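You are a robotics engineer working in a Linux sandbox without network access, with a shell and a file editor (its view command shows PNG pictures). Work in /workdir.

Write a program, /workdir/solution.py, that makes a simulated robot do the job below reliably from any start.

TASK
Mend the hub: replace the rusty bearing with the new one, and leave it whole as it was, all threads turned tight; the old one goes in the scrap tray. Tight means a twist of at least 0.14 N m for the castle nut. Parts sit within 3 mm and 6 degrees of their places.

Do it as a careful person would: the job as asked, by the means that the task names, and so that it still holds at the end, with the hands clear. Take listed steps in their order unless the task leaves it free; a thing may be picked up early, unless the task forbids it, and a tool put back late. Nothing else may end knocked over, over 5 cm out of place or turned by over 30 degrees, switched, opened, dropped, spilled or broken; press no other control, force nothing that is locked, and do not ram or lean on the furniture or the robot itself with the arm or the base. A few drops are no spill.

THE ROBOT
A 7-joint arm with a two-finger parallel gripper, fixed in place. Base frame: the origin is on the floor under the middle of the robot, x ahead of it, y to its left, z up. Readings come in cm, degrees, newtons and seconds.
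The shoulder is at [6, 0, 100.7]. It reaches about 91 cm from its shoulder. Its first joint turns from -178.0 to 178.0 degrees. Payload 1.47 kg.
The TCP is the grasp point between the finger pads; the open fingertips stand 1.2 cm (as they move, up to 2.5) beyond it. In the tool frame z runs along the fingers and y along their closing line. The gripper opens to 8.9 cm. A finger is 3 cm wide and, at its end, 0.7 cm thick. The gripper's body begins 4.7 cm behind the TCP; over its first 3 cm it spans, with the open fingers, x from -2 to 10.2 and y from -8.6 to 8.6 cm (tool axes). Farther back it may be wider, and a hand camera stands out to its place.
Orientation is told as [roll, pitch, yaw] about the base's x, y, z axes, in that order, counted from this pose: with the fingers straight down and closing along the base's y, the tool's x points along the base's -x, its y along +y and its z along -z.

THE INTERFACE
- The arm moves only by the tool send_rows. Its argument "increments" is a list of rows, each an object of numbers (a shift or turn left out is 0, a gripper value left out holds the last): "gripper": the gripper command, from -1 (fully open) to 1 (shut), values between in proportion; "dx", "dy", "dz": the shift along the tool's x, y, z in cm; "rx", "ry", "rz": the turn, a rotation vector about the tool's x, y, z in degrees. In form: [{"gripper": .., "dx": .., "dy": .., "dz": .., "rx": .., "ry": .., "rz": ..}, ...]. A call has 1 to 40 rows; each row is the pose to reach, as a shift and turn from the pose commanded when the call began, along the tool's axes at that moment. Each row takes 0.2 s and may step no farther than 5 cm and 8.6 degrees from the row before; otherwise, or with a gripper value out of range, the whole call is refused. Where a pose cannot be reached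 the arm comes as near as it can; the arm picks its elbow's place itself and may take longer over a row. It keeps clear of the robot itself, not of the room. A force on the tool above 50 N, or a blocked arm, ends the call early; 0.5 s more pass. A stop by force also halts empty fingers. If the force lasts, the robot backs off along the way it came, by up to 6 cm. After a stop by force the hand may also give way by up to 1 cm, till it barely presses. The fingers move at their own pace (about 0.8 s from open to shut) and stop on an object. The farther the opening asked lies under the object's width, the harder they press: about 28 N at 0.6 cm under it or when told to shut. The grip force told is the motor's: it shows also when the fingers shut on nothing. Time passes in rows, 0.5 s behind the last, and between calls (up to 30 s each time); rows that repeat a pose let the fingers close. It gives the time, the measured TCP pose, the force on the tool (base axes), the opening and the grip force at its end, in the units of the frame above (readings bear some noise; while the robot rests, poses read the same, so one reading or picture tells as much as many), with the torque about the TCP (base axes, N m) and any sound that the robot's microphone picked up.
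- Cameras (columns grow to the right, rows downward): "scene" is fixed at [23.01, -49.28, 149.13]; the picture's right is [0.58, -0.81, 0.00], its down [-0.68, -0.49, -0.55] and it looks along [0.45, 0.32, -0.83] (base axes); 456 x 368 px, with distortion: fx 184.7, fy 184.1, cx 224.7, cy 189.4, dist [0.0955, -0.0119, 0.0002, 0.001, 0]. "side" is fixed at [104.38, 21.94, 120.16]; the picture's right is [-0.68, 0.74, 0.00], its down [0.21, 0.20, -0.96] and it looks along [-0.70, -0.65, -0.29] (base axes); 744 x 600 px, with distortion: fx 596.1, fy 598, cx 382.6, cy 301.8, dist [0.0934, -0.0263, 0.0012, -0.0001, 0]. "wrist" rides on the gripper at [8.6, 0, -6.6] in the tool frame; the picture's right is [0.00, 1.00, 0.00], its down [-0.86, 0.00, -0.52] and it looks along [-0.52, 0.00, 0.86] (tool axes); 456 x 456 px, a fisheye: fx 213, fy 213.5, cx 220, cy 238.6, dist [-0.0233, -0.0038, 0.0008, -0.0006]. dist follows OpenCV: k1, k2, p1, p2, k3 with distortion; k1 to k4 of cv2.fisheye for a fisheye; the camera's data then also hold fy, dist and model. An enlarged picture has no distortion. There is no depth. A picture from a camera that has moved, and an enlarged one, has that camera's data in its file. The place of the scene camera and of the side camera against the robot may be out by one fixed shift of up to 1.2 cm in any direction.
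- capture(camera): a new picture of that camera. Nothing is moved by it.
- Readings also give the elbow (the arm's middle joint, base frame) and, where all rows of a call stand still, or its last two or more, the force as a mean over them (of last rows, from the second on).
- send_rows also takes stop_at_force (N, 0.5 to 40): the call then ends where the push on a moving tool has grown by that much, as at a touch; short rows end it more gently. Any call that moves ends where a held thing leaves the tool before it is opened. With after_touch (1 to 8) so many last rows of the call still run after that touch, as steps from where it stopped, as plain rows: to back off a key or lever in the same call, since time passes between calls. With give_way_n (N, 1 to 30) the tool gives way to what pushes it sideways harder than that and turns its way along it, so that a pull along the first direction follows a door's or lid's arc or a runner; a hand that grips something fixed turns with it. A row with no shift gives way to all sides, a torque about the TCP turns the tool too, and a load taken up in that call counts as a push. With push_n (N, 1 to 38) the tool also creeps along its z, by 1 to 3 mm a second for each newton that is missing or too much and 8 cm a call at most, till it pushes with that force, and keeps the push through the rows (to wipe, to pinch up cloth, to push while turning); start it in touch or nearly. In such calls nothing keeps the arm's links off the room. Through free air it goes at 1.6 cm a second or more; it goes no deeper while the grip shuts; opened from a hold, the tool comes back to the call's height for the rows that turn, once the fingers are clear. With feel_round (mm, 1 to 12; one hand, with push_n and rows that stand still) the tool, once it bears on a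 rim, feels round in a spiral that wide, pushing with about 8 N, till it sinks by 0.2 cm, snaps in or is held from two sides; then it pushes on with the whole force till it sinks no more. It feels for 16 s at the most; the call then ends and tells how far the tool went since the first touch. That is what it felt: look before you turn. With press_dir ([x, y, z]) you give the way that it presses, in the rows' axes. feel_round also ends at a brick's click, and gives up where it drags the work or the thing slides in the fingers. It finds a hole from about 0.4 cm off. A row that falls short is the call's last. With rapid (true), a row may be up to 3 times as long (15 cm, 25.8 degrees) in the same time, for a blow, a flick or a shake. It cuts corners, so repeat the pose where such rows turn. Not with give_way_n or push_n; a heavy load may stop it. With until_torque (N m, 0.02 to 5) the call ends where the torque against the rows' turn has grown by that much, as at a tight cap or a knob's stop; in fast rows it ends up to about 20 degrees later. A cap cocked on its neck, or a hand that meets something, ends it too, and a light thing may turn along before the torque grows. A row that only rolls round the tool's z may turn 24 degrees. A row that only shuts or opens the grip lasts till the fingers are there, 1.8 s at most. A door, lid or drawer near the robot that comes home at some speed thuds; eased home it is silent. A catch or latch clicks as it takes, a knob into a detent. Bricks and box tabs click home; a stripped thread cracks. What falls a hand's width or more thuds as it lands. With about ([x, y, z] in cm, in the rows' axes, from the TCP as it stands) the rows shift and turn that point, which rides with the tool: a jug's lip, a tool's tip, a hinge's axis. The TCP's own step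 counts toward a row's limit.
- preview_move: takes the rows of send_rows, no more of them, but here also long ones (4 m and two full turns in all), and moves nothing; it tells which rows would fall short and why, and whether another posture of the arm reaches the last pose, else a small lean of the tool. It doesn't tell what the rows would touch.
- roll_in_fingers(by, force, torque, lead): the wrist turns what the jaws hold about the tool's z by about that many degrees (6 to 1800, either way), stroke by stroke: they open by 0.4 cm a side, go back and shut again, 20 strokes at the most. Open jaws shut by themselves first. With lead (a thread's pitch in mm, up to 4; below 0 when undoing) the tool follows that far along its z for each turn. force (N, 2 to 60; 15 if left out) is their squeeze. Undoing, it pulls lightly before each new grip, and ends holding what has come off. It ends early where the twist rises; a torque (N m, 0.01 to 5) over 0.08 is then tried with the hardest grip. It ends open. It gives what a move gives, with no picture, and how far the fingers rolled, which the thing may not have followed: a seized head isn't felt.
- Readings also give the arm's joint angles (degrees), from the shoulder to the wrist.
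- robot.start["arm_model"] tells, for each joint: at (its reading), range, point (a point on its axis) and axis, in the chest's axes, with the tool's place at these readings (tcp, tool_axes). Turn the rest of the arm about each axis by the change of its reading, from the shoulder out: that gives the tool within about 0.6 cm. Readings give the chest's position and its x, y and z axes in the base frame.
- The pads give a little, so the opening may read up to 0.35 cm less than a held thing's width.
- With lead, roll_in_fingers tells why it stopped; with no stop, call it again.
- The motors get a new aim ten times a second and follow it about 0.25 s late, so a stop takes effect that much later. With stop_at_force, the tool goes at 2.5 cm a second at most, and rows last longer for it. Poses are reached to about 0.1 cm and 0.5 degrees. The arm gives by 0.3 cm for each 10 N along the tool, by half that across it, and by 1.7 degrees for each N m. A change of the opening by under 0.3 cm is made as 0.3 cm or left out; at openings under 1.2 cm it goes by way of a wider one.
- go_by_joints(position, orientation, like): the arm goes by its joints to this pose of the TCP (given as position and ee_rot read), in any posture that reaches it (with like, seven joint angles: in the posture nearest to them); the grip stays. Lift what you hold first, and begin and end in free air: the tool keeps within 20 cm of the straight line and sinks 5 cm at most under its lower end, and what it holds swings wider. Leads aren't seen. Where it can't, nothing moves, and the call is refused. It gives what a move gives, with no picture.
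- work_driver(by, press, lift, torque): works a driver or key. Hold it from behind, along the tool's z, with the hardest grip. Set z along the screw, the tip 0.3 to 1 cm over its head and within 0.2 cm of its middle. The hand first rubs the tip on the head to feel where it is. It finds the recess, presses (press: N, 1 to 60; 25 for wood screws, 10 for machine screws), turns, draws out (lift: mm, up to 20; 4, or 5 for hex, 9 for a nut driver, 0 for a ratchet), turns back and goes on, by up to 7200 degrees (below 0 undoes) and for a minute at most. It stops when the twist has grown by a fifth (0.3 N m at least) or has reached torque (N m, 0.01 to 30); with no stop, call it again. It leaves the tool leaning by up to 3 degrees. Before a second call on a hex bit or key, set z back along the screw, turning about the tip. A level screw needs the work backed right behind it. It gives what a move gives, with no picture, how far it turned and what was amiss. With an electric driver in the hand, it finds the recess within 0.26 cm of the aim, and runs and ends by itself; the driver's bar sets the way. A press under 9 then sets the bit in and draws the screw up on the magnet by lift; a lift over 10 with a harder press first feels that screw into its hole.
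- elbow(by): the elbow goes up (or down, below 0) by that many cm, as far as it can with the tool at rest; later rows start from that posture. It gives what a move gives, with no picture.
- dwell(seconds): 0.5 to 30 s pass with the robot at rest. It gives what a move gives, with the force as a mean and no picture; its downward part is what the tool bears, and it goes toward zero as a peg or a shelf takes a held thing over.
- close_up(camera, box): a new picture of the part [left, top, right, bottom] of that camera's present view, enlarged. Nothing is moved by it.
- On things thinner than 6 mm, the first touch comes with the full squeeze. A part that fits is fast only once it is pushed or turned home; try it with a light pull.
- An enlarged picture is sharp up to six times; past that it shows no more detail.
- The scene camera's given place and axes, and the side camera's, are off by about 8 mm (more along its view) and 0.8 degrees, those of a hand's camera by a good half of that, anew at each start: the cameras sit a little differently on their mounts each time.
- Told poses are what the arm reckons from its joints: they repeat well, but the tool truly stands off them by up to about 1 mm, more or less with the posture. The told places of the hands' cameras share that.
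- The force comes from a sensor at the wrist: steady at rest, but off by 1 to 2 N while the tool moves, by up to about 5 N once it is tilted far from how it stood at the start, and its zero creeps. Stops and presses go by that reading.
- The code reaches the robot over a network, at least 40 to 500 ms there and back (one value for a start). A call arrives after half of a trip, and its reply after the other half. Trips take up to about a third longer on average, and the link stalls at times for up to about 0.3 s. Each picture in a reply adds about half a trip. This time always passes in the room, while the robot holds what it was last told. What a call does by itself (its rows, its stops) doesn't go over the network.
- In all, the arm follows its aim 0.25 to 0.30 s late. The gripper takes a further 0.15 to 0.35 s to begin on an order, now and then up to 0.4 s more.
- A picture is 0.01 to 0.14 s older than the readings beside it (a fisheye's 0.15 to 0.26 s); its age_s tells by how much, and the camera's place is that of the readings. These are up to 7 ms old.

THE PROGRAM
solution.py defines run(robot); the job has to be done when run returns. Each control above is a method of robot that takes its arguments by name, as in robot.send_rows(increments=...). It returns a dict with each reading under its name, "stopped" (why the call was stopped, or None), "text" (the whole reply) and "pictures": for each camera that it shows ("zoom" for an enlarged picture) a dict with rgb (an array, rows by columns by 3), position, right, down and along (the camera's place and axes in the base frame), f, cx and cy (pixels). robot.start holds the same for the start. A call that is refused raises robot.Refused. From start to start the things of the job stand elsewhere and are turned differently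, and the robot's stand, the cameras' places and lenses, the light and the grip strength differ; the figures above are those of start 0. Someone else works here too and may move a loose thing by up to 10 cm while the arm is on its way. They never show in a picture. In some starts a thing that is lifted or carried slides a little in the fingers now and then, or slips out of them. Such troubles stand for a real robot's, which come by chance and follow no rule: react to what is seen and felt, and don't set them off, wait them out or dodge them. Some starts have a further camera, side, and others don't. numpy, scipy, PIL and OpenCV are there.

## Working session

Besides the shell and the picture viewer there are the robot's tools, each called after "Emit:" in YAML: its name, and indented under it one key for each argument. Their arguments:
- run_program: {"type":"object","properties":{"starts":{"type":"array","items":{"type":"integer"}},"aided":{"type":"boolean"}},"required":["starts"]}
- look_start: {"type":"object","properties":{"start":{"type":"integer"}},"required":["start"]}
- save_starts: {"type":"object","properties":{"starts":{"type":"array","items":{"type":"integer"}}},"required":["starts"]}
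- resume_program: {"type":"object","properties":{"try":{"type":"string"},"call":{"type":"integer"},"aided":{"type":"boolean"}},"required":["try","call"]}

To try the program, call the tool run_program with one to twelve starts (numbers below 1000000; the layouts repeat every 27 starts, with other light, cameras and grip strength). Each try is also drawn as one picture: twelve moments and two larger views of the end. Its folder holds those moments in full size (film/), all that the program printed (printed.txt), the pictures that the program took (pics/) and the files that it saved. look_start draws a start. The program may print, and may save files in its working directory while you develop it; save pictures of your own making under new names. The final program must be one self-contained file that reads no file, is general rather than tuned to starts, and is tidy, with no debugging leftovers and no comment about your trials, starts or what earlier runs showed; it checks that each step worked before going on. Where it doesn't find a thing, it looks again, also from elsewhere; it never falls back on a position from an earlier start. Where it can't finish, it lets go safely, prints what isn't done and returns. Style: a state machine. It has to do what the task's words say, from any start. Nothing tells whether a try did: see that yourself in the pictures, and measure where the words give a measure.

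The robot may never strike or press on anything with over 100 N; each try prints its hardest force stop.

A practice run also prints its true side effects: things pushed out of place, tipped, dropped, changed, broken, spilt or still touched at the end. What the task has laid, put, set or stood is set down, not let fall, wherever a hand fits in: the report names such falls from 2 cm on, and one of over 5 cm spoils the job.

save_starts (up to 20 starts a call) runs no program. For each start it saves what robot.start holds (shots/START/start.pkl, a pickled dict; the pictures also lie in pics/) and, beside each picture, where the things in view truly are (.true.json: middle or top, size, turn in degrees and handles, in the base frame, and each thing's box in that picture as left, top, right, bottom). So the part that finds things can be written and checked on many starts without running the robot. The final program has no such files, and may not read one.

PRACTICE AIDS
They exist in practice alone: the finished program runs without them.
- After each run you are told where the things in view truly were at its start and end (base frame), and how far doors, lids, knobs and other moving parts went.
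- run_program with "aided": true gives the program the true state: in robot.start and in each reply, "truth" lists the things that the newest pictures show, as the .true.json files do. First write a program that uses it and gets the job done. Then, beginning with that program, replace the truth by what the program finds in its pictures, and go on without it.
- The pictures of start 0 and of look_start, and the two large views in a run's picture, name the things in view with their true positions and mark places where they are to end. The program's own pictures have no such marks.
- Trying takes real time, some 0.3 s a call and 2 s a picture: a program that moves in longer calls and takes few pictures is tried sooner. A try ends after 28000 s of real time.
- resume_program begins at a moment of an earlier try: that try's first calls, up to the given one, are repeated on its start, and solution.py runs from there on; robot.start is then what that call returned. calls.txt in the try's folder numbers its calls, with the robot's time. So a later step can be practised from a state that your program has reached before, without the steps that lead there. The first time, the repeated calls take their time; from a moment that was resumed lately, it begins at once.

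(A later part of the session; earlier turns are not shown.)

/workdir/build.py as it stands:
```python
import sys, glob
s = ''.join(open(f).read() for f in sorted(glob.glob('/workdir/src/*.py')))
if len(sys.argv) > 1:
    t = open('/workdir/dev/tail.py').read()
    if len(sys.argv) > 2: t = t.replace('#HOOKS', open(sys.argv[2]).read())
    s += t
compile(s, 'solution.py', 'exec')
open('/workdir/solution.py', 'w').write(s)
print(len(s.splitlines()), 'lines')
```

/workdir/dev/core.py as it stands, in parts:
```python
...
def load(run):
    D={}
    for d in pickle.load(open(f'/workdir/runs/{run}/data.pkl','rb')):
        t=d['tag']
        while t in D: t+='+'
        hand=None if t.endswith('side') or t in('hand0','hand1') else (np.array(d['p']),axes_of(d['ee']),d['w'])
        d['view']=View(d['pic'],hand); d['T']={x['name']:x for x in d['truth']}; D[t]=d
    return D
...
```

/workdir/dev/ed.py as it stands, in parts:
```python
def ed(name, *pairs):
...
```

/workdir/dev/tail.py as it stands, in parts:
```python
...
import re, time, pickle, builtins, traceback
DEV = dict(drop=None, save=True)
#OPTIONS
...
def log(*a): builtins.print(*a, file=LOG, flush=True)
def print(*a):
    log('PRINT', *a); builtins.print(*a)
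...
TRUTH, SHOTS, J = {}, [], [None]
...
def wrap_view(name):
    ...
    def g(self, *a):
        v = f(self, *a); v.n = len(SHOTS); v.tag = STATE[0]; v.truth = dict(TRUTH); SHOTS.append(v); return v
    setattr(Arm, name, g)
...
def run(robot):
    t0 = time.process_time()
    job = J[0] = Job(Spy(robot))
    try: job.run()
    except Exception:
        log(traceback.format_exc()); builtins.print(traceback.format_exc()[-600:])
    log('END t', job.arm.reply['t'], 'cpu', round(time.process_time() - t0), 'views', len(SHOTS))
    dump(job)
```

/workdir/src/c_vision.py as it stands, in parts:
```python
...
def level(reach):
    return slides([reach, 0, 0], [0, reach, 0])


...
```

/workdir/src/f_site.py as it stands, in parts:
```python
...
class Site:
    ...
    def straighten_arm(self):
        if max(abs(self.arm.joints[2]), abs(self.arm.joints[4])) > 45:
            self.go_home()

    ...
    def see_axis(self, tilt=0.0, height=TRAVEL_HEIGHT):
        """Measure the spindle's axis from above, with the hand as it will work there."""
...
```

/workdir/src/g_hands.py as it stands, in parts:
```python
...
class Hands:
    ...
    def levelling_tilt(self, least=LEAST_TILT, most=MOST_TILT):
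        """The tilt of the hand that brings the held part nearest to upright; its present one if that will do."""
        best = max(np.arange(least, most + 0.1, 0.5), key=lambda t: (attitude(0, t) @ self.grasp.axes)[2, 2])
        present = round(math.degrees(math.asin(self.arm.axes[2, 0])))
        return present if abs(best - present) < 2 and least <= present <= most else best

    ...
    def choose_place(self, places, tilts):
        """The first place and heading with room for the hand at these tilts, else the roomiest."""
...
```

```bash
cd /workdir && n=$(grep -n PRINT runs/028_start3/log.txt | head -1 | cut -d: -f1); sed -n "$((n-34)),$((n+40))p" runs/028_start3/log.txt | grep -v '^  send' | cut -c1-190 | uniq -c | head -70
```

```text
      1  > lift t 441.1
      1     fit check_grasp brg s 0.447 [ 58.55 -44.7   89.06] moved [-0.02 -0.02 -0.22] tilt 0 yaw -0 err [-0.05 -0.1  -0.24] true tilt 0 yaw -134.0 #41
      1     fit check_grasp brg s 0.534 [ 58.58 -44.74  89.03] moved [ 0.03 -0.03 -0.03] tilt 1 yaw 0 err [-0.02 -0.13 -0.27] true tilt 0 yaw -134.0 #41
      1     fit check_grasp brg s 0.535 [ 58.58 -44.73  89.03] moved [ 0.01 -0.05 -0.25] tilt 0 yaw -0 err [-0.02 -0.13 -0.27] true tilt 0 yaw -134.0 #41
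      1  > see_tray [1] t 450.3
      1  < see_tray True
      1    tray [ 33.   -60.16  74.07] 40.601295471191406 {'name': 'scrap', 'top': [33.1, -60.2, 74.4], 'size': [12.4, 10.4], 'yaw': -139.0}
      1  > choose_place [3] (52, 0.0) t 450.3
      1   preview: would fall short: row 1, 2 (row 1: the arm is stretched; short by 5.6 cm and 16.0 degrees; another posture of the arm reaches the last pose)
      1   preview: would fall short: row 1, 2 (row 1: the arm is stretched; short by 5.2 cm and 17.0 degrees; another posture of the arm reaches the last pose)
      1   preview: would fall short: row 1, 2 (row 1: the arm is stretched; short by 5.7 cm and 19.0 degrees; another posture of the arm reaches the last pose)
      1   preview: would fall short: row 1, 2 (row 1: joint 7 at its end (1 is at the shoulder); short by 5.4 cm and 23.0 degrees; another posture of the arm reaches the last pose
      1   preview: would fall short: row 1, 2 (row 1: joint 6 at its end (1 is at the shoulder); short by 8.0 cm and 39.0 degrees; no clear posture reaches the last pose from here
      1   preview: would fall short: row 1, 2 (row 1: joint 7 at its end (1 is at the shoulder); short by 7.0 cm and 39.0 degrees; another posture of the arm reaches the last pose
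      1   preview: would fall short: row 1, 2 (row 1: joint 6 at its end (1 is at the shoulder); short by 7.7 cm and 38.0 degrees; no clear posture reaches the last pose from here
      1   preview: would fall short: row 1, 2 (row 1: joint 7 at its end (1 is at the shoulder); short by 7.1 cm and 39.0 degrees; another posture of the arm reaches the last pose
      1   preview: would fall short: row 1, 2 (row 1: joint 6 at its end (1 is at the shoulder); short by 8.2 cm and 40.0 degrees; no clear posture reaches the last pose from here
      1   preview: would fall short: row 1, 2 (row 1: joint 7 at its end (1 is at the shoulder); short by 7.0 cm and 39.0 degrees; another posture of the arm reaches the last pose
      1   preview: would fall short: row 1, 2 (row 1: the arm is stretched; short by 4.7 cm and 16.0 degrees; another posture of the arm reaches the last pose)
      1   preview: would fall short: row 1, 2 (row 1: joint 7 at its end (1 is at the shoulder); short by 5.4 cm and 23.0 degrees; another posture of the arm reaches the last pose
      1   preview: would fall short: row 1, 2 (row 1: the arm is stretched; short by 4.3 cm and 14.0 degrees; another posture of the arm reaches the last pose)
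      1   preview: would fall short: row 1, 2 (row 1: joint 7 at its end (1 is at the shoulder); short by 5.4 cm and 23.0 degrees; another posture of the arm reaches the last pose
      1   preview: would fall short: row 1, 2 (row 1: the arm is stretched; short by 5.6 cm and 18.0 degrees; another posture of the arm reaches the last pose)
      1   preview: would fall short: row 1, 2 (row 1: the arm is stretched; short by 4.9 cm and 17.0 degrees; another posture of the arm reaches the last pose)
      1   preview: would fall short: row 1, 2 (row 1: the arm is stretched; short by 5.4 cm and 18.0 degrees; another posture of the arm reaches the last pose)
      1   preview: would fall short: row 1, 2 (row 1: the arm is stretched; short by 5.9 cm and 19.0 degrees; another posture of the arm reaches the last pose)
      1   preview: would fall short: row 1, 2 (row 1: the arm is stretched; short by 5.7 cm and 16.0 degrees; another posture of the arm reaches the last pose)
      1   preview: would fall short: row 1, 2 (row 1: the arm is stretched; short by 5.3 cm and 14.0 degrees; another posture of the arm reaches the last pose)
      1   preview: would fall short: row 1, 2 (row 1: the arm is stretched; short by 5.1 cm and 17.0 degrees; another posture of the arm reaches the last pose)
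      1 PRINT Trouble with laying the rusty bearing in the scrap tray: there is no place for the rusty bearing
      1 STATE recover there is no place for the rusty bearing t 450.3
      1  > let_go t 450.3
      1  > lift t 450.3
      1  > choose_place [40] (52, 0.0) t 450.3
      1  < choose_place (array([ 24.58, -44.74,  74.07]), -15.186434467974273)
      1  > descend [ 24.58 -44.74  74.07] -15.186434467974273 [1] t 450.3
      1     fit check_grasp brg s 0.461 [ 24.64 -44.78  77.49] moved [0.   0.02 0.01] tilt 0 yaw 30 err [-0.07 -0.08 -0.31] true tilt 0 yaw -104.0 #43
      1     fit check_grasp brg s 0.528 [ 24.61 -44.77  77.49] moved [-0.03  0.01  0.  ] tilt 0 yaw 30 err [-0.1  -0.07 -0.31] true tilt 0 yaw -104.0 #43
      1     fit check_grasp brg s 0.528 [ 24.61 -44.77  77.49] moved [-0.02  0.03  0.01] tilt 0 yaw 30 err [-0.1  -0.07 -0.31] true tilt 0 yaw -104.0 #43
      1     fit check_grasp brg s 0.426 [ 24.61 -44.79  73.72] moved [-0.01 -0.02  0.02] tilt 1 yaw 30 err [-0.1  -0.08 -0.28] true tilt 1 yaw -104.0 #44
      1     fit check_grasp brg s 0.438 [ 24.62 -44.79  73.73] moved [ 0.01 -0.    0.  ] tilt 1 yaw 30 err [-0.09 -0.08 -0.27] true tilt 1 yaw -104.0 #44
      1     fit check_grasp brg s 0.438 [ 24.62 -44.79  73.73] moved [ 0.   -0.02  0.02] tilt 1 yaw 30 err [-0.09 -0.08 -0.27] true tilt 1 yaw -104.0 #44
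      1  < descend -0.3788910795658751
      1  > release t 475.2
      1     fit fit_turned brg s 0.438 [ 24.62 -44.78  74.07] moved [0.01 0.01 0.  ] tilt 0 yaw 30 err [-0.08 -0.08  0.07] true tilt 0 yaw -104.0 #45
      1  > go_home t 480.4
      1   go_b 0  t: 489.0 p [40.97,-26.84,108.03] r [-0.3,20.2,134.9] F [-0.3,-0.8,1.2] T [0.18,0.03,0.06] w 5.96 ff 0.0 j [-11.6,-24.7,-20.6,127.2,-15.2,57.0,19.4]  
      1  > go_home t 491.7
      1   go_b 0  t: 493.6 p [40.94,-26.83,107.97] r [-0.2,20.2,134.9] F [-0.2,-0.8,0.8] T [0.15,0.02,0.04] w 7.18 ff 0.1 j [-11.6,-24.7,-20.5,127.2,-15.2,57.0,19.4]  
      1 STATE scrap_old_bearing t 493.6
      1  > pick rusty bearing 0.0 t 493.6
      1  > straddle rusty bearing 0.0 t 493.6
      1  > choose_way rusty bearing 0.0 t 493.6
      1  < choose_way Way(heading=np.float64(-30.186434467974273), tilt=0.0, spare=1.6)
```

```bash
cd /workdir && sed -n "453,500p" runs/028_start1/log.txt | grep -v '^  send' | cut -c1-170 | head -24; echo; sed -n "196,224p" runs/028_start3/log.txt | grep -v 'fit' | sed -E 's/ F \[.*ff [0-9.]*//' | cut -c1-190
```

```text
PRINT Trouble with putting the castle nut back: the fingers did not close on the castle nut
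STATE recover the fingers did not close on the castle nut t 766.7
 > let_go t 766.7
 > go_home t 772.2
  go_b 0  t: 777.1 p [37.95,25.1,107.98] r [0.1,20.1,179.6] F [0.8,0.7,-0.3] T [-0.13,0.1,-0.07] w 2.76 ff 0.3 j [5.0,-31.8,31.8,128.8,5.1,62.4,33.9]  
STATE start_nut t 777.1
 > pick castle nut 0.0 t 777.1
 > straddle castle nut 0.0 t 777.1
 > choose_way castle nut 0.0 t 777.1
 < choose_way Way(heading=np.float64(180.09872464294162), tilt=0.0, spare=1.6)
    fit best nut s 0.012 [58.89 39.7  73.97] moved [-1.17  0.66  0.  ] tilt 0 yaw 51 err [-10.61   3.7   -0.04] true tilt 0 yaw 92.0 #73
 > search castle nut t 792.0
 > examine castle nut [59.99 39.02 73.97] t 792.0
    fit best nut s 0.009 [61.2  38.41 74.19] moved [ 1.21 -0.61  0.22] tilt 0 yaw 30 err [-8.3   2.41  0.18] true tilt 0 yaw 92.0 #74
    fit best nut s 0.016 [57.74 39.2  76.18] moved [-2.25  0.18  0.62] tilt 180 yaw -155 err [-11.76   3.2    0.59] true tilt 0 yaw 92.0 #74
    fit best nut s 0.034 [57.16 39.48 75.7 ] moved [-2.44 -0.22  0.53] tilt 90 yaw -69 err [-12.06   2.74   0.9 ] true tilt 0 yaw 92.0 #74
    fit best nut s 0.045 [57.29 39.53 75.94] moved [0.13 0.05 0.23] tilt 87 yaw -122 err [-11.88   2.82   1.18] true tilt 0 yaw 92.0 #74
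 < examine False
 > survey t 810.6
 > see_tray [4] t 834.6
 < see_tray True
   tray [59.02  4.68 73.97] 16.699256896972656 {'name': 'scrap', 'top': [59.1, 4.2, 74.4], 'size': [12.4, 10.4], 'yaw': -163.0}
 > likely_places castle nut black t 834.6
 < likely_places [[69.5, 36.0, 74.4], [100.0, 21.5, 74.4], [37.0, 15.0, 74.4], [19.0, -7.5, 74.4], [43.0, 16.0, 74.4], [19.0, 2.5, 74.4]]

 > pick rusty bearing 0.0 t 420.0
 > straddle rusty bearing 0.0 t 420.0
 > see_axis 52.0 t 420.0
  send 5  t: 422.1 p [49.05,-23.78,92.05] r [0.2,0.1,134.6] j [-19.7,7.0,-9.4,116.5,1.1,56.5,15.7]  miss [-0.02 -0.05 -0.02]
  send 12  t: 425.1 p [53.92,-40.06,92.06] r [-0.2,52.2,134.7] j [-3.5,23.6,-43.1,129.6,-24.2,-22.1,36.0]  miss [ 0.01 -0.1  -0.01]
   foot [ 58.59 -44.64  74.07] heading -45.18643446797427 mount [-0.06  0.04  0.01 -0.36  0.15 -0.44]
 > choose_way rusty bearing 0.0 t 426.3
 < choose_way Way(heading=np.float64(-45.18643446797427), tilt=52.0, spare=1.6)
  send 3  t: 427.8 p [57.94,-44.05,92.1] r [-0.2,52.1,134.7] j [-18.3,29.2,-29.7,115.8,-29.9,-16.7,40.3]  miss [ 0.03 -0.06  0.03]
  send 11 7 t: 430.7 p [57.93,-44.03,87.3] r [-0.2,52.2,134.7] j [-15.8,36.9,-32.5,115.8,-25.2,-23.4,39.8]  miss [ 0.02 -0.04  0.05]
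 > choose_way rusty bearing 0.0 t 431.9
 < choose_way Way(heading=np.float64(-45.18643446797427), tilt=52.0, spare=1.6)
  send 2  t: 433.2 p [58.02,-44.09,87.22] r [-0.2,52.1,134.7] j [-15.9,37.1,-32.4,115.5,-25.2,-23.3,39.9]  miss [ 0.03 -0.01 -0.03]
  send 14 4 t: 436.7 p [58.04,-44.08,81.12] r [-0.2,52.2,134.7] j [-14.2,47.8,-34.6,113.3,-21.4,-30.3,42.2]  miss [ 0.05 -0.   -0.  ]
  send 8 3 t: 438.9 p [58.01,-44.08,80.1] r [-0.2,52.1,134.7] j [-14.2,49.5,-34.6,112.8,-20.4,-31.3,42.1]  miss [ 0.02 -0.   -0.02]
  send 3  t: 441.1 p [58.0,-44.07,80.1] r [-0.3,52.1,134.7] j [-14.2,49.5,-34.5,112.8,-20.4,-31.3,42.2]  miss [ 0.01  0.01 -0.02]
 > lift t 441.1
  send 11  t: 443.9 p [58.0,-44.12,92.03] r [-0.2,52.1,134.7] j [-18.5,29.4,-29.5,115.5,-30.3,-16.7,40.7]  miss [ 0.01 -0.04 -0.04]
  send 15  t: 449.1 p [20.63,-47.28,95.94] r [-0.2,52.1,134.7] j [-54.9,9.3,-45.3,134.3,-88.9,-45.3,53.1]  miss [-0.07 -0.06 -0.13]
 > see_tray [1] t 450.3
 < see_tray True
   tray [ 33.   -60.16  74.07] 40.601295471191406 {'name': 'scrap', 'top': [33.1, -60.2, 74.4], 'size': [12.4, 10.4], 'yaw': -139.0}
 > choose_place [3] (52, 0.0) t 450.3
  preview: would fall short: row 1, 2 (row 1: the arm is stretched; short by 5.6 cm and 16.0 degrees; another posture of the arm reaches the last pose)
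```

```bash
cd /workdir && sed -n "250,283p" runs/028_start9/log.txt | grep -v 'fit' | sed -E 's/ F \[.*ff [0-9.]*//' | cut -c1-260
```

```text
  send 7  t: 502.9 p [59.42,-12.48,92.06] r [-0.3,52.1,-120.3] j [-96.3,89.7,94.3,111.0,-47.3,59.3,-55.5]  miss [-0.03  0.1  -0.02]
  send 14  t: 506.5 p [38.1,10.13,108.0] r [-0.3,52.1,-120.3] j [-116.4,87.0,129.5,155.9,-36.7,52.2,-18.9]  miss [ 0.02  0.14 -0.08]
  go_b 0  t: 512.4 p [38.07,10.02,108.08] r [-0.2,20.1,179.9] j [20.7,-43.9,0.8,141.0,-7.2,64.2,23.5]  
STATE seat_new_bearing t 512.4
 > pick new bearing 52.0 t 512.4
 > straddle new bearing 52.0 t 512.4
 > choose_way new bearing 52.0 t 512.4
 < choose_way Way(heading=np.float64(180.01165325143558), tilt=52.0, spare=1.6)
  send 37  t: 521.0 p [49.66,-0.34,92.09] r [-0.6,52.0,-0.7] j [143.4,-65.8,-107.5,65.6,-35.3,131.9,-146.6]  miss [-0.05 -0.07  0.01]
  send 18 7 t: 525.4 p [49.67,-0.32,83.74] r [-0.6,52.1,-0.3] j [142.7,-71.6,-111.0,70.4,-40.1,124.0,-148.0]  miss [-0.04 -0.05  0.01]
 > choose_way new bearing 52.0 t 526.7
 < choose_way Way(heading=np.float64(180.01165325143558), tilt=52.0, spare=1.6)
  send 2  t: 528.7 p [49.67,-0.32,83.75] r [-0.6,52.1,-0.3] j [142.7,-71.5,-111.0,70.4,-40.1,124.0,-148.0]  miss [-0.01 -0.04  0.02]
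  send 14 4 t: 532.3 p [49.63,-0.38,77.74] r [-0.7,52.1,-0.3] j [143.1,-76.8,-113.3,70.9,-44.3,119.4,-148.9]  miss [-0.05 -0.1   0.01]
  send 8 3 t: 534.6 p [49.67,-0.42,76.73] r [-0.6,52.1,-0.3] j [143.4,-77.8,-113.8,70.6,-45.0,118.8,-149.2]  miss [-0.01 -0.14 -0.  ]
  send 4  t: 536.2 p [49.64,-0.21,76.75] r [0.2,51.9,-0.1] j [143.2,-77.1,-114.6,71.1,-43.8,117.7,-149.3]  miss [-0.04  0.07  0.02]
  send 4  t: 537.7 p [49.7,-0.32,76.72] r [0.2,51.9,0.4] j [143.5,-77.1,-114.7,70.8,-44.1,118.0,-149.9]  miss [ 0.02 -0.04 -0.01]
  send 3  t: 540.2 p [49.7,-0.32,76.73] r [0.3,51.9,0.4] j [143.5,-77.1,-114.6,70.8,-44.1,118.0,-149.9]  miss [ 0.02 -0.04 -0.  ]
 > lift t 540.2
  send 14  t: 543.8 p [49.7,-0.37,92.1] r [0.3,51.9,0.4] j [143.5,-65.7,-107.7,65.5,-35.2,131.9,-147.4]  miss [ 0.02 -0.09  0.02]
 > mount 3.4 t 545.1
 > see_axis 52 18.0 t 545.1
  send 37  t: 548.9 p [51.51,2.39,92.05] r [0.4,52.1,47.8] j [155.3,-82.9,-79.0,73.1,-82.5,154.5,-175.6] out of reach,approached as far as the arm can: row 13 (row 13: the arm would meet the robot's body; short by 0.3 cm and 5.0 degrees)  miss [-5.07 -7.61 -0.
PRINT Trouble with seating the new bearing: a pose is out of reach
STATE recover a pose is out of reach t 548.9
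 > let_go t 548.9
 > lift t 548.9
 > choose_place [40] (52, 0.0) t 548.9
  preview: would fall short: row 1, 2 (row 1: the arm would meet the robot's body; short by 17.2 cm and 132.0 degrees; another posture of the arm reaches the last pose)
  preview: would fall short: row 1, 2 (row 1: the arm would meet the robot's body; short by 17.9 cm and 102.0 degrees; another posture of the arm reaches the last pose)
```

```bash
cd /workdir/dev && cat ed.py && cat > /tmp/e1.py <<'EOF'
from ed import ed
ed('c_', """        self.lab = cv2.cvtColor(self.rgb.astype(np.float32) / 255, cv2.COLOR_RGB2Lab)
""", "",
"""            smooth = cv2.GaussianBlur(self.lab, (0, 0), blur)
""", """            smooth = cv2.GaussianBlur(cv2.cvtColor(self.rgb.astype(np.float32) / 255, cv2.COLOR_RGB2Lab), (0, 0), blur)
""")
ed('g_', """    def carry_height(self):""", '''    def untwist(self):
        """Put the arm in its usual posture, unless it holds the hub, whose loose washers must stay level."""
        if self.held is not self.site.hub:
            self.site.straighten_arm()

    def carry_height(self):''',
"""        site, part, tilt = self.site, self.held, self.levelling_tilt()
        place, heading = self.choose_place(places, (tilt, next_tilt))
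""", """        site, part = self.site, self.held
        self.untwist()
        place, heading = self.choose_place(places, (self.levelling_tilt(), next_tilt))
""",
"""        site, part = self.site, self.held
        site.see_axis(self.levelling_tilt(), self.carry_height())
""", """        site, part = self.site, self.held
        self.untwist()
        site.see_axis(self.levelling_tilt(), self.carry_height())
""")
EOF
python /tmp/e1.py 2>&1 || PYTHONPATH=. python /tmp/e1.py
cd /workdir && python - <<'EOF'
s=open('dev/tail.py').read()
s=s.replace("v = f(self, *a); v.n = len(SHOTS);","[o.edge_maps.clear() for o in SHOTS[-8:]]; v = f(self, *a); v.n = len(SHOTS);")
s=s.replace("log('END t', job.arm.reply['t'],","import resource; log('END rss', resource.getrusage(0).ru_maxrss // 1024, 't', job.arm.reply['t'],")
s=s.replace("DEV = dict(drop=None, save=True)","DEV = dict(drop=None, save=True)")
open('dev/tail.py','w').write(s)
EOF
grep -n "untwist" src/*.py; grep -n "roll" runs/028_start4/calls.txt; grep -E "^  roll" runs/028_start4/log.txt | sed -E 's/ j \[[^]]*\]//' | cut -c1-260; rm -rf runs/00* runs/01* ; du -sh runs
```

```text
def ed(name, *pairs):
    import glob
    p = name if name.startswith('/') else glob.glob(f'/workdir/src/{name}*')[0]
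    s = open(p).read()
    for a, b in zip(pairs[::2], pairs[1::2]):
        if isinstance(a, tuple):
            i = s.index(a[0]); j = s.index(a[1], i) if a[1] else len(s); s = s[:i] + b + s[j:]
        else:
            assert s.count(a) == 1, (s.count(a), a)
            s = s.replace(a, b)
    open(p, 'w').write(s)
Traceback (most recent call last):
  File "/tmp/e1.py", line 1, in <module>
    from ed import ed
ModuleNotFoundError: No module named 'ed'
src/g_hands.py:175:    def untwist(self):
src/g_hands.py:268:        self.untwist()
src/g_hands.py:298:        self.untwist()
120:120 208.9 s roll_in_fingers
121:121 272.1 s roll_in_fingers
122:122 318.5 s roll_in_fingers
399:399 772.9 s roll_in_fingers
420:420 862.3 s roll_in_fingers
421:421 930.9 s roll_in_fingers
  roll 0  t: 208.9 p [62.2,-33.91,88.59] r [-0.9,0.4,-45.2] F [0.3,-0.6,0.2] mF [0.34,-0.31,0.07] T [0.09,0.04,0.01] w 3.63 ff 0.0 fingers rolled: -900.0 strokes: 6 
  roll 0  t: 272.1 p [62.21,-33.95,88.87] r [-0.8,0.0,-44.4] F [-0.1,-0.2,0.2] mF [-0.02,-0.25,0.14] T [0.03,-0.04,0.01] w 3.71 ff 0.0 fingers rolled: -720.0 strokes: 5 
  roll 0  t: 318.5 p [62.27,-33.98,89.64] r [-0.4,-0.5,-44.1] F [-0.1,-0.5,-0.3] T [0.08,-0.04,0.01] w 2.42 ff 27.8 fingers rolled: -540.0 strokes: 4 stopped: it has come off its thread and is still held 
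  roll 0  t: 772.9 p [62.21,-34.01,89.13] r [-0.7,-0.7,134.7] F [0.0,-0.1,0.2] mF [-0.08,-0.27,0.19] T [0.01,-0.02,0.02] w 3.71 ff 0.1 fingers rolled: 360.0 strokes: 4 
  roll 0  t: 862.3 p [62.25,-33.98,88.58] r [0.2,0.7,-26.0] F [0.0,-0.1,0.2] mF [0.1,-0.17,-0.14] T [0.01,-0.02,0.02] w 3.71 ff 0.1 fingers rolled: 1060.0 strokes: 7 
  roll 0  t: 930.9 p [62.21,-33.98,88.33] r [0.2,-0.6,133.0] F [0.2,-0.3,0.2] mF [0.02,-0.16,0.27] T [0.05,0.0,0.02] w 3.63 ff 0.0 fingers rolled: 722.0 strokes: 7 stopped: the twist at the wrist rose to the torque asked for 
872M	runs
```

```bash
cd /workdir && cat > solution.py <<'EOF'
def run(robot):
    def rows(rz, n=4, g=1): return [dict(gripper=g, rz=rz)] * n
    def yaw(): return [(t['yaw'], t['centre']) for t in robot.capture(camera='wrist').get('truth', []) if 'castle' in t['name']]
    print('start', yaw())
    r = robot.send_rows(increments=rows(0, 8)); print(r['grip_width'], r['finger_force'], r['wrist_torque'], yaw())
    for i in range(14):
        r = robot.send_rows(increments=rows(-0.6)); print(r['ee_rot'][2], r['grip_width'], r['wrist_torque'][2], yaw() if i % 3 == 2 else '')
EOF
```

```text
(no output)
```

Emit:
resume_program:
  try: "028_start4"
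  call: 421
  aided: true

```text
start 4: the program ran to its end; ended at 954 s after 21 calls; force stops 0; side effects: th nut is still touched; picture: runs/029_start4/film.png
truly, at the start (base frame, cm): new bearing middle [35.8, -45.8, 74.8], turned 92.0 degrees; flanged hub body middle [62.2, -33.9, 80.6], turned -135.0 degrees; dust cap middle [62.2, -33.9, 85.5], turned -135.0 degrees; scrap top [49.2, -53.6, 74.4], turned -132.0 degrees; finned cylinder middle [36.8, -22.6, 77.3], turned -45.0 degrees
truly, at the end (base frame, cm): new bearing middle [62.3, -34.0, 78.2], turned 92.0 degrees; flanged hub body middle [62.2, -34.0, 80.6], turned -135.0 degrees; outer bearing middle [62.3, -34.0, 84.0], turned -135.0 degrees; spindle washer middle [62.3, -33.9, 85.0], turned -137.0 degrees; toothed lock washer middle [62.3, -33.9, 85.3], turned -137.0 degrees; castle nut middle [62.2, -33.9, 86.3], turned 51.0 degrees; dust cap middle [48.2, -34.9, 76.2], turned -135.0 degrees; rusty bearing middle [49.3, -53.6, 75.2], turned -133.0 degrees; scrap top [49.2, -53.6, 74.4], turned -132.0 degrees; scrap tray middle [49.2, -53.6, 75.5], turned -132.0 degrees; finned cylinder middle [36.8, -22.6, 77.3], turned -45.0 degrees; leaflet middle [77.4, -60.7, 87.3], turned -138.0 degrees; copper head gasket middle [63.7, -1.4, 74.1], turned -125.0 degrees
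start [(45.0, [62.2, -33.9, 86.3])]
2.46 28.0 [0.03, -0.01, 0.14] [(45.0, [62.2, -33.9, 86.3])]
133.7 2.46 -0.03 
134.0 2.42 -0.08 
134.6 2.42 -0.21 [(45.0, [62.2, -33.9, 86.3])]
135.3 2.42 -0.18 
135.9 2.42 -0.22 
136.5 2.42 -0.2 [(47.0, [62.2, -33.9, 86.3])]
137.1 2.42 -0.18 
137.7 2.42 -0.1 
137.8 2.42 -0.22 [(48.0, [62.2, -33.9, 86.3])]
138.7 2.42 -0.22 
139.3 2.42 -0.21 
139.9 2.42 -0.21 [(50.0, [62.2, -33.9, 86.3])]
140.5 2.42 -0.21 
141.2 2.42 -0.2
```

```bash
cd /workdir && python build.py dev
```

```text
1674 lines
```

Emit:
run_program:
  starts: [7,8,11,14,22,15,26]
  aided: true

```text
start 7: the program ran to its end; ended at 889 s after 605 calls; force stops 0; side effects: none; picture: runs/030_start7/film.png
truly, at the start (base frame, cm): new bearing middle [37.9, -49.6, 74.8], turned 101.0 degrees; flanged hub body middle [65.8, -30.4, 80.6], turned -135.0 degrees; dust cap middle [65.8, -30.4, 85.5], turned -135.0 degrees; scrap top [55.1, -49.4, 74.4], turned -135.0 degrees; finned cylinder middle [40.3, -19.1, 77.3], turned -45.0 degrees
truly, at the end (base frame, cm): new bearing middle [48.6, -13.1, 75.8], turned 104.0 degrees; flanged hub body middle [56.0, -9.6, 77.2], turned -141.0 degrees; outer bearing middle [56.1, -9.6, 80.6], turned -141.0 degrees; spindle washer middle [56.2, -9.6, 81.6], turned -141.0 degrees; toothed lock washer middle [56.3, -9.6, 81.9], turned -141.0 degrees; castle nut middle [43.3, -37.4, 74.8], turned 45.0 degrees; dust cap middle [51.8, -30.9, 76.2], turned -135.0 degrees; rusty bearing middle [55.1, -49.1, 75.2], turned -100.0 degrees; scrap top [55.1, -49.4, 74.4], turned -135.0 degrees; finned cylinder middle [40.3, -19.1, 77.3], turned -45.0 degrees; copper head gasket middle [67.2, 2.2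, 74.1], turned -125.0 degrees
Trouble with seating the new bearing: it found no way there; nothing moved
Trouble with seating the new bearing: the new bearing is out of reach
Trouble with seating the new bearing: the new bearing is out of reach
Trouble with seating the new bearing: the new bearing is out of reach
Trouble with seating the new bearing: the new bearing is out of reach
Not done: seating the new bearing; putting the hub back; putting the outer bearing and the washers back; putting the castle nut back; tightening the castle nut; pressing the dust cap on

start 8: the program ran to its end; ended at 1433 s after 724 calls; force stops 0; side effects: none; picture: runs/030_start8/film.png
truly, at the start (base frame, cm): new bearing middle [48.8, 1.0, 74.8], turned 144.0 degrees; flanged hub body middle [63.0, 20.0, 80.6], turned -90.0 degrees; dust cap middle [63.0, 20.0, 85.5], turned -90.0 degrees; scrap top [64.8, -10.7, 74.4], turned -63.0 degrees; copper head gasket middle [41.0, 44.0, 74.1], turned -80.0 degrees; finned cylinder middle [37.0, 10.0, 77.3], turned 0.0 degrees
truly, at the end (base frame, cm): new bearing middle [63.1, 20.0, 78.2], turned 83.0 degrees; flanged hub body middle [63.1, 20.0, 80.6], turned -90.0 degrees; dust cap middle [63.1, 20.0, 85.5], turned -90.0 degrees; rusty bearing middle [64.9, -10.7, 75.2], turned -54.0 degrees; scrap top [64.8, -10.7, 74.4], turned -63.0 degrees; finned cylinder middle [37.0, 10.0, 77.3], turned 0.0 degrees; copper head gasket middle [41.0, 44.0, 74.1], turned -80.0 degrees
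Trouble with putting the castle nut back: the part slipped out of the fingers
Trouble with putting the castle nut back: the fingers did not close on the castle nut
The hub is mended.

start 11: the program ran to its end; ended at 1167 s after 552 calls; force stops 0; side effects: none; picture: runs/030_start11/film.png
truly, at the start (base frame, cm): new bearing middle [12.4, -65.1, 74.8], turned -44.0 degrees; flanged hub body middle [25.0, -63.0, 80.6], turned -180.0 degrees; dust cap middle [25.0, -63.0, 85.5], turned -180.0 degrees; scrap top [-0.4, -55.1, 74.4], turned -15.0 degrees; scrap tray middle [-0.4, -55.1, 75.5], turned -15.0 degrees
truly, at the end (base frame, cm): new bearing middle [25.0, -63.1, 78.2], turned -14.0 degrees; flanged hub body middle [25.0, -63.1, 80.6], turned 179.0 degrees; dust cap middle [25.0, -63.1, 85.5], turned 90.0 degrees; rusty bearing middle [-0.3, -55.2, 75.2], turned -180.0 degrees; scrap top [-0.4, -55.1, 74.4], turned -15.0 degrees; finned cylinder middle [14.7, -37.0, 77.3], turned -91.0 degrees; copper head gasket middle [49.1, -41.0, 74.1], turned -170.0 degrees
Trouble with taking the dust cap off: it found no way there; nothing moved
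Trouble with unscrewing the castle nut: the part slipped out of the fingers
The hub is mended.

start 14: the program ran to its end; ended at 968 s after 600 calls; force stops 0; side effects: th cap on the floor; picture: runs/030_start14/film.png
truly, at the start (base frame, cm): new bearing middle [56.6, -21.2, 74.8], turned 90.0 degrees; flanged hub body middle [69.3, -26.9, 80.6], turned -135.0 degrees; dust cap middle [69.3, -26.9, 85.5], turned -135.0 degrees; scrap top [47.7, -42.9, 74.4], turned -140.0 degrees; finned cylinder middle [43.8, -15.6, 77.3], turned -45.0 degrees; scrap tray middle [47.7, -42.9, 75.5], turned -140.0 degrees
truly, at the end (base frame, cm): new bearing middle [56.6, -21.2, 74.8], turned 90.0 degrees; flanged hub body middle [69.2, -26.9, 80.6], turned -136.0 degrees; outer bearing middle [69.3, -26.9, 84.0], turned -136.0 degrees; spindle washer middle [69.3, -26.9, 85.0], turned -136.0 degrees; toothed lock washer middle [69.3, -26.9, 85.3], turned -136.0 degrees; castle nut middle [69.3, -26.9, 86.3], turned -135.0 degrees; dust cap middle [121.8, 43.9, 2.2], turned -1.0 degrees; scrap top [47.7, -42.9, 74.4], turned -140.0 degrees; finned cylinder middle [43.8, -15.6, 77.3], turned -45.0 degrees; copper head gasket middle [70.7, 5.7, 74.1], turned -125.0 degrees
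Trouble with taking the dust cap off: the part slipped out of the fingers
Trouble with taking the dust cap off: the dust cap does not stay where it is seen
Trouble with taking the dust cap off: the fingers were stopped above the dust cap
Trouble with taking the dust cap off: something is in the way
Trouble with taking the dust cap off: something is in the way
Not done: taking the dust cap off; unscrewing the castle nut; lifting the hub off; laying the rusty bearing in the scrap tray; seating the new bearing; putting the hub back; putting the outer bearing and the washers back; putting the castle nut back; tightening the castle nut; pressing the dust cap on

start 22: the program ran to its end; ended at 1041 s after 474 calls; force stops 0; side effects: none; picture: runs/030_start22/film.png
truly, at the start (base frame, cm): new bearing middle [55.9, -32.7, 74.8], turned 122.0 degrees; flanged hub body middle [69.3, -26.9, 80.6], turned -135.0 degrees; dust cap middle [69.3, -26.9, 85.5], turned -135.0 degrees; scrap top [49.9, -47.3, 74.4], turned -118.0 degrees; finned cylinder middle [43.8, -15.6, 77.3], turned -45.0 degrees
truly, at the end (base frame, cm): new bearing middle [69.3, -26.9, 78.2], turned 92.0 degrees; flanged hub body middle [69.4, -26.9, 80.6], turned -136.0 degrees; dust cap middle [69.4, -26.9, 85.5], turned -135.0 degrees; rusty bearing middle [49.8, -47.3, 75.2], turned -104.0 degrees; scrap top [49.9, -47.3, 74.4], turned -118.0 degrees; finned cylinder middle [43.8, -15.6, 77.3], turned -45.0 degrees; copper head gasket middle [70.7, 5.7, 74.1], turned -125.0 degrees
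The hub is mended.

start 15: the program ran to its end; ended at 1005 s after 475 calls; force stops 0; side effects: none; picture: runs/030_start15/film.png
truly, at the start (base frame, cm): new bearing middle [59.4, 11.4, 74.8], turned -65.0 degrees; flanged hub body middle [68.0, 25.0, 80.6], turned -90.0 degrees; dust cap middle [68.0, 25.0, 85.5], turned -90.0 degrees; scrap top [67.2, -3.3, 74.4], turned -42.0 degrees; finned cylinder middle [42.0, 15.0, 77.3], turned 0.0 degrees
truly, at the end (base frame, cm): new bearing middle [68.0, 25.0, 78.2], turned -126.0 degrees; flanged hub body middle [68.0, 25.0, 80.6], turned -90.0 degrees; dust cap middle [68.0, 25.0, 85.5], turned -90.0 degrees; rusty bearing middle [67.4, -3.2, 75.2], turned -59.0 degrees; scrap top [67.2, -3.3, 74.4], turned -42.0 degrees; finned cylinder middle [42.0, 15.0, 77.3], turned 0.0 degrees; copper head gasket middle [46.0, 49.0, 74.1], turned -80.0 degrees
The hub is mended.

start 26: the program ran to its end; ended at 1126 s after 585 calls; force stops 0; side effects: none; picture: runs/030_start26/film.png
truly, at the start (base frame, cm): new bearing middle [67.7, 5.7, 74.8], turned 29.0 degrees; flanged hub body middle [68.0, 25.0, 80.6], turned -90.0 degrees; dust cap middle [68.0, 25.0, 85.5], turned -90.0 degrees; scrap top [59.3, -7.2, 74.4], turned -93.0 degrees; finned cylinder middle [42.0, 15.0, 77.3], turned 0.0 degrees; scrap tray middle [59.3, -7.2, 75.5], turned -93.0 degrees
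truly, at the end (base frame, cm): new bearing middle [68.1, 25.0, 78.2], turned 74.0 degrees; flanged hub body middle [68.2, 25.0, 80.6], turned -90.0 degrees; dust cap middle [68.2, 25.0, 85.5], turned -90.0 degrees; rusty bearing middle [57.3, 1.9, 74.8], turned -161.0 degrees; scrap top [59.3, -7.2, 74.4], turned -93.0 degrees; finned cylinder middle [42.0, 15.0, 77.3], turned 0.0 degrees; copper head gasket middle [46.0, 49.0, 74.1], turned -80.0 degrees
Trouble with laying the rusty bearing in the scrap tray: a pose is out of reach
Trouble with laying the rusty bearing in the scrap tray: the fingers did not close on the rusty bearing
Trouble with laying the rusty bearing in the scrap tray: the part slipped out of the fingers
The hub is mended.
```

```bash
cd /workdir && grep END runs/030*/log.txt; cat > dev/pr.sh <<'EOF'
#!/bin/bash
# pr.sh run k before after [exclude]: lines round the k-th PRINT
n=$(grep -n PRINT /workdir/runs/$1/log.txt | sed -n "$2p" | cut -d: -f1)
a=$((n-$3)); [ $a -lt 1 ] && a=1
sed -n "$a,$((n+$4))p" /workdir/runs/$1/log.txt | grep -Ev "${5:-xxxx}" | sed -E 's/true tilt/tt/; s/np.float64//g; s/([0-9]\.[0-9]{2})[0-9]+/\1/g; s/ mF \[[^]]*\]//; s/ T \[[^]]*\]//; s/ miss.*//; s/ ff [0-9.]*//; s/\(1 is at the shoulder\)//; s/ +/ /g' | ( [ -n "$J" ] && sed -E 's/ F \[[^]]*\]//' || sed -E 's/ j \[[^]]*\]//' ) | cut -c1-${W:-170} | uniq
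EOF
chmod +x dev/pr.sh; J=1 W=210 dev/pr.sh 030_start7 1 32 14 'fit'
```

```text
runs/030_start11/log.txt:END rss 188 t 1166.7 cpu 20 views 102
runs/030_start14/log.txt:END rss 216 t 968.3 cpu 62 views 135
runs/030_start15/log.txt:END rss 181 t 1004.8 cpu 15 views 91
runs/030_start22/log.txt:END rss 181 t 1041.1 cpu 15 views 91
runs/030_start26/log.txt:END rss 192 t 1125.7 cpu 23 views 110
runs/030_start7/log.txt:END rss 202 t 889.2 cpu 45 views 114
runs/030_start8/log.txt:END rss 204 t 1433.4 cpu 31 views 128
 send 3 t: 452.0 p [54.29,-48.93,77.32] r [0.3,52.0,165.2] w 5.84 j [-56.7,44.6,9.9,96.5,102.4,22.1,-131.9] 
 send 7 t: 454.0 p [54.19,-48.9,84.32] r [0.3,52.0,165.2] w 5.84 j [-55.6,35.4,8.7,100.7,92.9,22.2,-119.4] 
 > go_home t 455.1
 send 6 t: 457.0 p [54.23,-49.0,91.94] r [0.3,52.0,165.2] w 5.84 j [-53.5,27.0,5.8,102.8,80.5,24.1,-103.8] 
 send 15 t: 460.6 p [48.01,-12.95,108.1] r [0.3,52.1,165.2] w 5.84 j [-49.5,-43.5,33.0,151.4,62.6,22.9,-48.2] 
 go_b 0 t: 462.8 p [48.11,-12.84,108.0] r [0.0,20.2,134.9] w 5.84 j [-42.9,-23.9,25.7,125.5,1.1,58.2,27.2] 
STATE seat_new_bearing t 462.8
 > pick new bearing 52.0 t 462.8
 > straddle new bearing 52.0 t 462.8
 > choose_way new bearing 52.0 t 462.8
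 < choose_way Way(heading=(-45.09), tilt=52.0, spare=1.6)
 send 16 t: 467.4 p [37.15,-49.12,91.88] r [0.1,51.6,135.1] w 6.16 j [57.5,-28.9,-108.2,137.4,30.0,-22.1,-54.6] 
 send 18 7 t: 471.5 p [37.14,-49.07,83.61] r [0.0,51.6,135.1] w 6.16 j [66.4,-45.5,-118.5,136.6,22.3,-34.9,-58.6] 
 > choose_way new bearing 52.0 t 472.7
 < choose_way Way(heading=(-45.09), tilt=52.0, spare=1.6)
 send 2 t: 474.0 p [37.14,-49.07,83.63] r [0.1,51.6,135.1] w 6.16 j [66.4,-45.5,-118.5,136.6,22.3,-34.9,-58.6] 
 send 4 t: 475.4 p [37.26,-49.12,83.7] r [-0.2,52.3,134.8] w 6.16 j [66.0,-46.3,-118.2,136.6,21.4,-35.6,-58.5] 
 send 14 4 t: 478.8 p [37.24,-49.15,77.75] r [-0.2,52.3,134.9] w 6.16 j [69.8,-57.8,-124.2,133.6,14.7,-41.8,-60.7] 
 send 8 3 t: 480.9 p [37.28,-49.18,76.72] r [-0.2,52.3,134.8] w 6.16 j [70.3,-59.7,-125.2,132.8,13.6,-42.5,-61.1] 
 send 4 t: 482.3 p [37.23,-49.12,76.75] r [0.5,52.1,134.9] w 6.16 j [71.0,-59.2,-125.4,132.9,14.5,-43.2,-61.0] 
 send 3 t: 484.5 p [37.24,-49.1,76.76] r [0.4,52.0,134.8] w 4.48 j [71.0,-59.2,-125.3,132.9,14.5,-43.1,-61.0] 
 > lift t 484.5
 send 13 t: 487.7 p [37.23,-49.11,91.98] r [0.0,51.7,134.6] w 4.48 j [58.1,-28.3,-108.7,137.5,29.5,-22.3,-53.3] 
 > mount 3.4 t 488.8
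 > go_home t 488.8
 send 16 t: 492.8 p [48.3,-12.87,107.98] r [0.0,51.8,134.6] w 4.48 j [29.7,-10.2,-17.1,125.1,116.6,-51.5,-86.2] 
 REFUSED go_by_joints it found no way there; nothing moved
PRINT Trouble with seating the new bearing: it found no way there; nothing moved
STATE recover it found no way there; nothing moved t 492.8
 > let_go t 492.8
 > lift t 492.8
 > go_home t 492.8
 send 2 t: 493.8 p [48.29,-12.89,107.98] r [0.0,51.8,134.6] w 4.48 j [29.6,-10.3,-17.1,125.1,116.6,-51.5,-86.2] 
 REFUSED go_by_joints it found no way there; nothing moved
 send 33 4.0 t: 501.0 p [48.3,-12.88,91.49] r [0.0,51.9,134.6] w 4.48 j [27.0,5.5,-14.1,149.7,80.7,-41.6,-31.7] 
 send 34 4.0 t: 506.9 p [48.26,-12.84,79.18] r [0.0,51.9,134.6] w 4.48 j [21.5,31.4,-12.2,153.5,50.1,-49.4,9.4] stopped in row 27: TOUCH 
 > release t 506.9
 send 3 t: 508.5 p [48.24,-12.88,79.23] r [-0.2,51.9,134.3] w 5.92 j [21.5,31.3,-12.2,153.6,50.2,-49.4,9.5] 
 send 7 t: 510.4 p [48.21,-12.78,86.2] r [-0.1,51.9,134.6] w 5.92 j [26.9,15.4,-15.4,153.9,65.0,-42.9,-10.6] 
 send 3 t: 512.0 p [48.21,-12.78,86.2] r [-0.1,51.9,134.6] w 7.12 j [26.9,15.5,-15.3,153.9,65.0,-43.0,-10.6] 
 send 6 t: 513.8 p [48.22,-12.79,92.01] r [-0.1,51.9,134.6] w 7.12 j [29.0,4.5,-15.9,149.2,82.4,-41.5,-33.8] 
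 > go_home t 513.8
```

```bash
cd /workdir && J=1 W=210 dev/pr.sh 030_start11 1 12 8 'fit'; echo; J=1 W=230 dev/pr.sh 030_start26 1 16 4 'fit'
```

```text
 send 4 t: 83.9 p [25.04,-62.93,86.47] r [0.2,-0.2,89.8] w 7.07 j [-39.4,60.0,-61.7,68.5,50.9,78.7,-5.9] 
 send 4 t: 85.5 p [25.02,-62.98,86.44] r [0.0,-0.1,90.1] w 7.07 j [-38.9,60.8,-63.2,68.6,52.5,79.2,-6.8] 
 send 4 t: 87.0 p [24.95,-62.91,86.54] r [0.0,-0.1,90.1] w 7.07 j [-38.8,60.6,-63.3,68.8,52.4,79.2,-6.9] 
 send 3 t: 89.5 p [24.98,-62.91,86.56] r [0.0,0.0,90.1] w 5.47 j [-38.8,60.6,-63.3,68.8,52.4,79.2,-6.9] 
 > lift t 89.5
 send 6 t: 91.4 p [24.98,-62.98,91.95] r [0.0,0.0,90.1] w 5.47 j [-40.9,57.2,-63.9,63.4,49.3,85.0,-4.7] heard: pop
 > go_home t 92.7
 send 12 t: 96.3 p [24.98,-37.81,107.91] r [0.1,-0.1,90.1] w 5.47 j [29.0,38.8,-116.9,107.7,33.9,92.1,-3.0] 
 REFUSED go_by_joints it found no way there; nothing moved
PRINT Trouble with taking the dust cap off: it found no way there; nothing moved
STATE recover it found no way there; nothing moved t 96.3
 > let_go t 96.3
 > lift t 96.3
 > go_home t 96.3
 send 2 t: 97.8 p [24.98,-37.84,107.92] r [0.1,-0.1,90.1] w 5.47 j [28.9,38.8,-116.9,107.7,34.0,92.0,-3.0] 
 REFUSED go_by_joints it found no way there; nothing moved
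 send 33 4.0 t: 105.3 p [25.06,-37.89,91.44] r [-0.3,0.1,90.1] w 5.47 j [27.2,42.2,-101.7,128.5,45.0,69.2,-8.0] 
 send 34 4.0 t: 112.1 p [25.04,-37.94,77.23] r [-0.2,0.1,90.1] w 5.47 j [11.4,45.7,-74.7,133.6,61.8,51.8,-16.2] stopped in row 30: TOUCH 

 send 4 t: 420.6 p [67.16,24.83,87.17] r [0.0,52.2,179.9] w 6.09 j [34.3,28.2,-13.8,107.2,-104.5,13.6,124.0] 
 send 14 4 t: 424.0 p [67.11,24.83,81.14] r [0.0,52.2,179.9] w 6.09 j [33.4,35.5,-11.8,104.4,-117.5,16.0,138.9] 
 send 8 3 t: 426.2 p [67.16,24.88,80.11] r [0.0,52.2,179.9] w 6.09 j [32.9,36.9,-11.0,103.7,-119.1,16.6,140.8] 
 send 4 t: 427.6 p [67.2,24.78,80.1] r [0.0,52.2,179.9] w 6.09 j [32.8,36.9,-11.0,103.7,-119.3,16.6,140.9] 
 send 3 t: 429.4 p [67.17,24.87,80.14] r [-0.3,52.2,179.8] w 4.52 j [32.8,36.9,-11.0,103.7,-119.4,16.5,141.0] 
 > lift t 429.4
 send 11 t: 432.2 p [67.16,24.72,92.01] r [-0.2,52.0,179.8] w 4.52 j [35.3,22.6,-15.5,109.4,-91.1,12.5,109.1] 
 send 16 t: 437.6 p [41.39,-6.68,95.96] r [-0.3,52.0,179.8] w 4.52 j [6.6,-36.1,-37.4,156.9,-144.2,-9.2,112.8] 
 > see_tray [1] t 438.8
 < see_tray True
 tray [59.37 -7.21 74.03] 86.63 {'name': 'scrap', 'top': [59.3, -7.2, 74.4], 'size': [12.4, 10.4], 'yaw': -93.0}
 > go_home t 438.8
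 send 13 t: 441.4 p [42.24,8.13,101.63] r [-0.2,52.0,179.8] w 4.52 j [-19.6,-40.1,24.9,146.1,-151.2,-20.5,165.3] out of reach,approached as far as the arm can: row 6 (row 6: the arm would meet the robot's body; short by 1.0 cm and
PRINT Trouble with laying the rusty bearing in the scrap tray: a pose is out of reach
STATE recover a pose is out of reach t 441.4
 > let_go t 441.4
 > lift t 441.4
 > go_home t 441.4
```

```bash
cd /workdir && W=190 dev/pr.sh 030_start26 3 8 40 '^  (send|prev)' | head -50; python - <<'EOF'
import pickle,glob
d=pickle.load(open(sorted(glob.glob('/workdir/shots/*/start.pkl'))[0],'rb'))
print(d['arm_model'])
EOF
```

```text
 > see_tray [4] t 615.3
 < see_tray True
 tray [59.55 -6.36 74.03] 89.99 {'name': 'scrap', 'top': [59.3, -7.2, 74.4], 'size': [12.4, 10.4], 'yaw': -93.0}
 > choose_place [3] ((1.0), 0.0) t 615.3
 < choose_place (array([59.55, -6.36, 74.43]), -0.00)
 > descend [59.55 -6.36 74.43] -0.00 [1] t 615.3
PRINT Trouble with laying the rusty bearing in the scrap tray: the part slipped out of the fingers
STATE recover the part slipped out of the fingers t 619.2
 > let_go t 619.2
 > go_home t 621.6
 go_b 0 t: 626.1 p [42.96,24.89,108.0] r [0.1,19.9,-179.9] F [0.4,1.2,-0.8] w 4.87 
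STATE scrap_old_bearing t 626.1
 > search rusty bearing t 626.1
 > examine rusty bearing [59.55 -3.11 74.43] t 626.1
 fit best brg s 0.02 [59.02 -4.55 74.49] moved [-0.53 -1.44 0.06] tilt 0 yaw 1 err [ 1.72 -6.45 0.49] tt 180 yaw -161.0 #62
 fit best brg s 0.16 [60.63 -2.73 76.57] moved [ 1.48 1.07 -0.09] tilt 90 yaw 74 err [ 3.55 -3.86 1.77] tt 180 yaw -161.0 #62
 fit best brg s 0.44 [60.9 -2.36 76.37] moved [ 0.26 0.37 -0.19] tilt 85 yaw 18 err [ 3.64 -3.47 1.65] tt 180 yaw -161.0 #62
 < examine True
STATE seat_new_bearing t 634.6
 > pick new bearing 52.0 t 634.6
 > straddle new bearing 52.0 t 634.6
 > choose_way new bearing 52.0 t 634.6
 < choose_way Way(heading=(314.99), tilt=52.0, spare=1.6)
 fit fit_turned brg s 0.60 [67.75 5.62 74. ] moved [-0.01 -0. 0. ] tilt 0 yaw -6 err [ 0.05 -0.08 -0. ] tt 0 yaw 29.0 #64
 > choose_way new bearing 52.0 t 644.4
 < choose_way Way(heading=(314.99), tilt=52.0, spare=1.6)
 > lift t 662.2
{'at': [74.8, -47.86, -43.88, 122.75, -31.03, 94.91, -141.04], 'range': [[-175.0, 175.0], [-116.0, 118.0], [-175.0, 175.0], [-3.0, 181.0], [-175.0, 175.0], [-95.0, 178.0], [-175.0, 175.0]], 'point': [[6.0, 0.0, 0.0], [6.0, 0.0, 0.0], [0.3, -20.97, 19.66], [4.48, -19.47, 22.47], [33.07, -1.48, 32.04], [33.07, -1.48, 32.04], [38.99, 3.31, 22.35]], 'axis': [[0.0, 0.0, 1.0], [-0.965, 0.2623, 0.0], [-0.1945, -0.7155, 0.671], [-0.5735, 0.6379, 0.514], [0.7745, 0.6266, 0.0865], [-0.6291, 0.7774, 0.0006], [0.0004, 0.0011, -1.0]], 'slides': [False, False, False, False, False, False, False], 'tcp': [38.99, 3.33, 7.37], 'tool_axes': [[-1.0, -0.0004, -0.0004], [-0.0004, 1.0, 0.0011], [0.0004, 0.0011, -1.0]]}
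```

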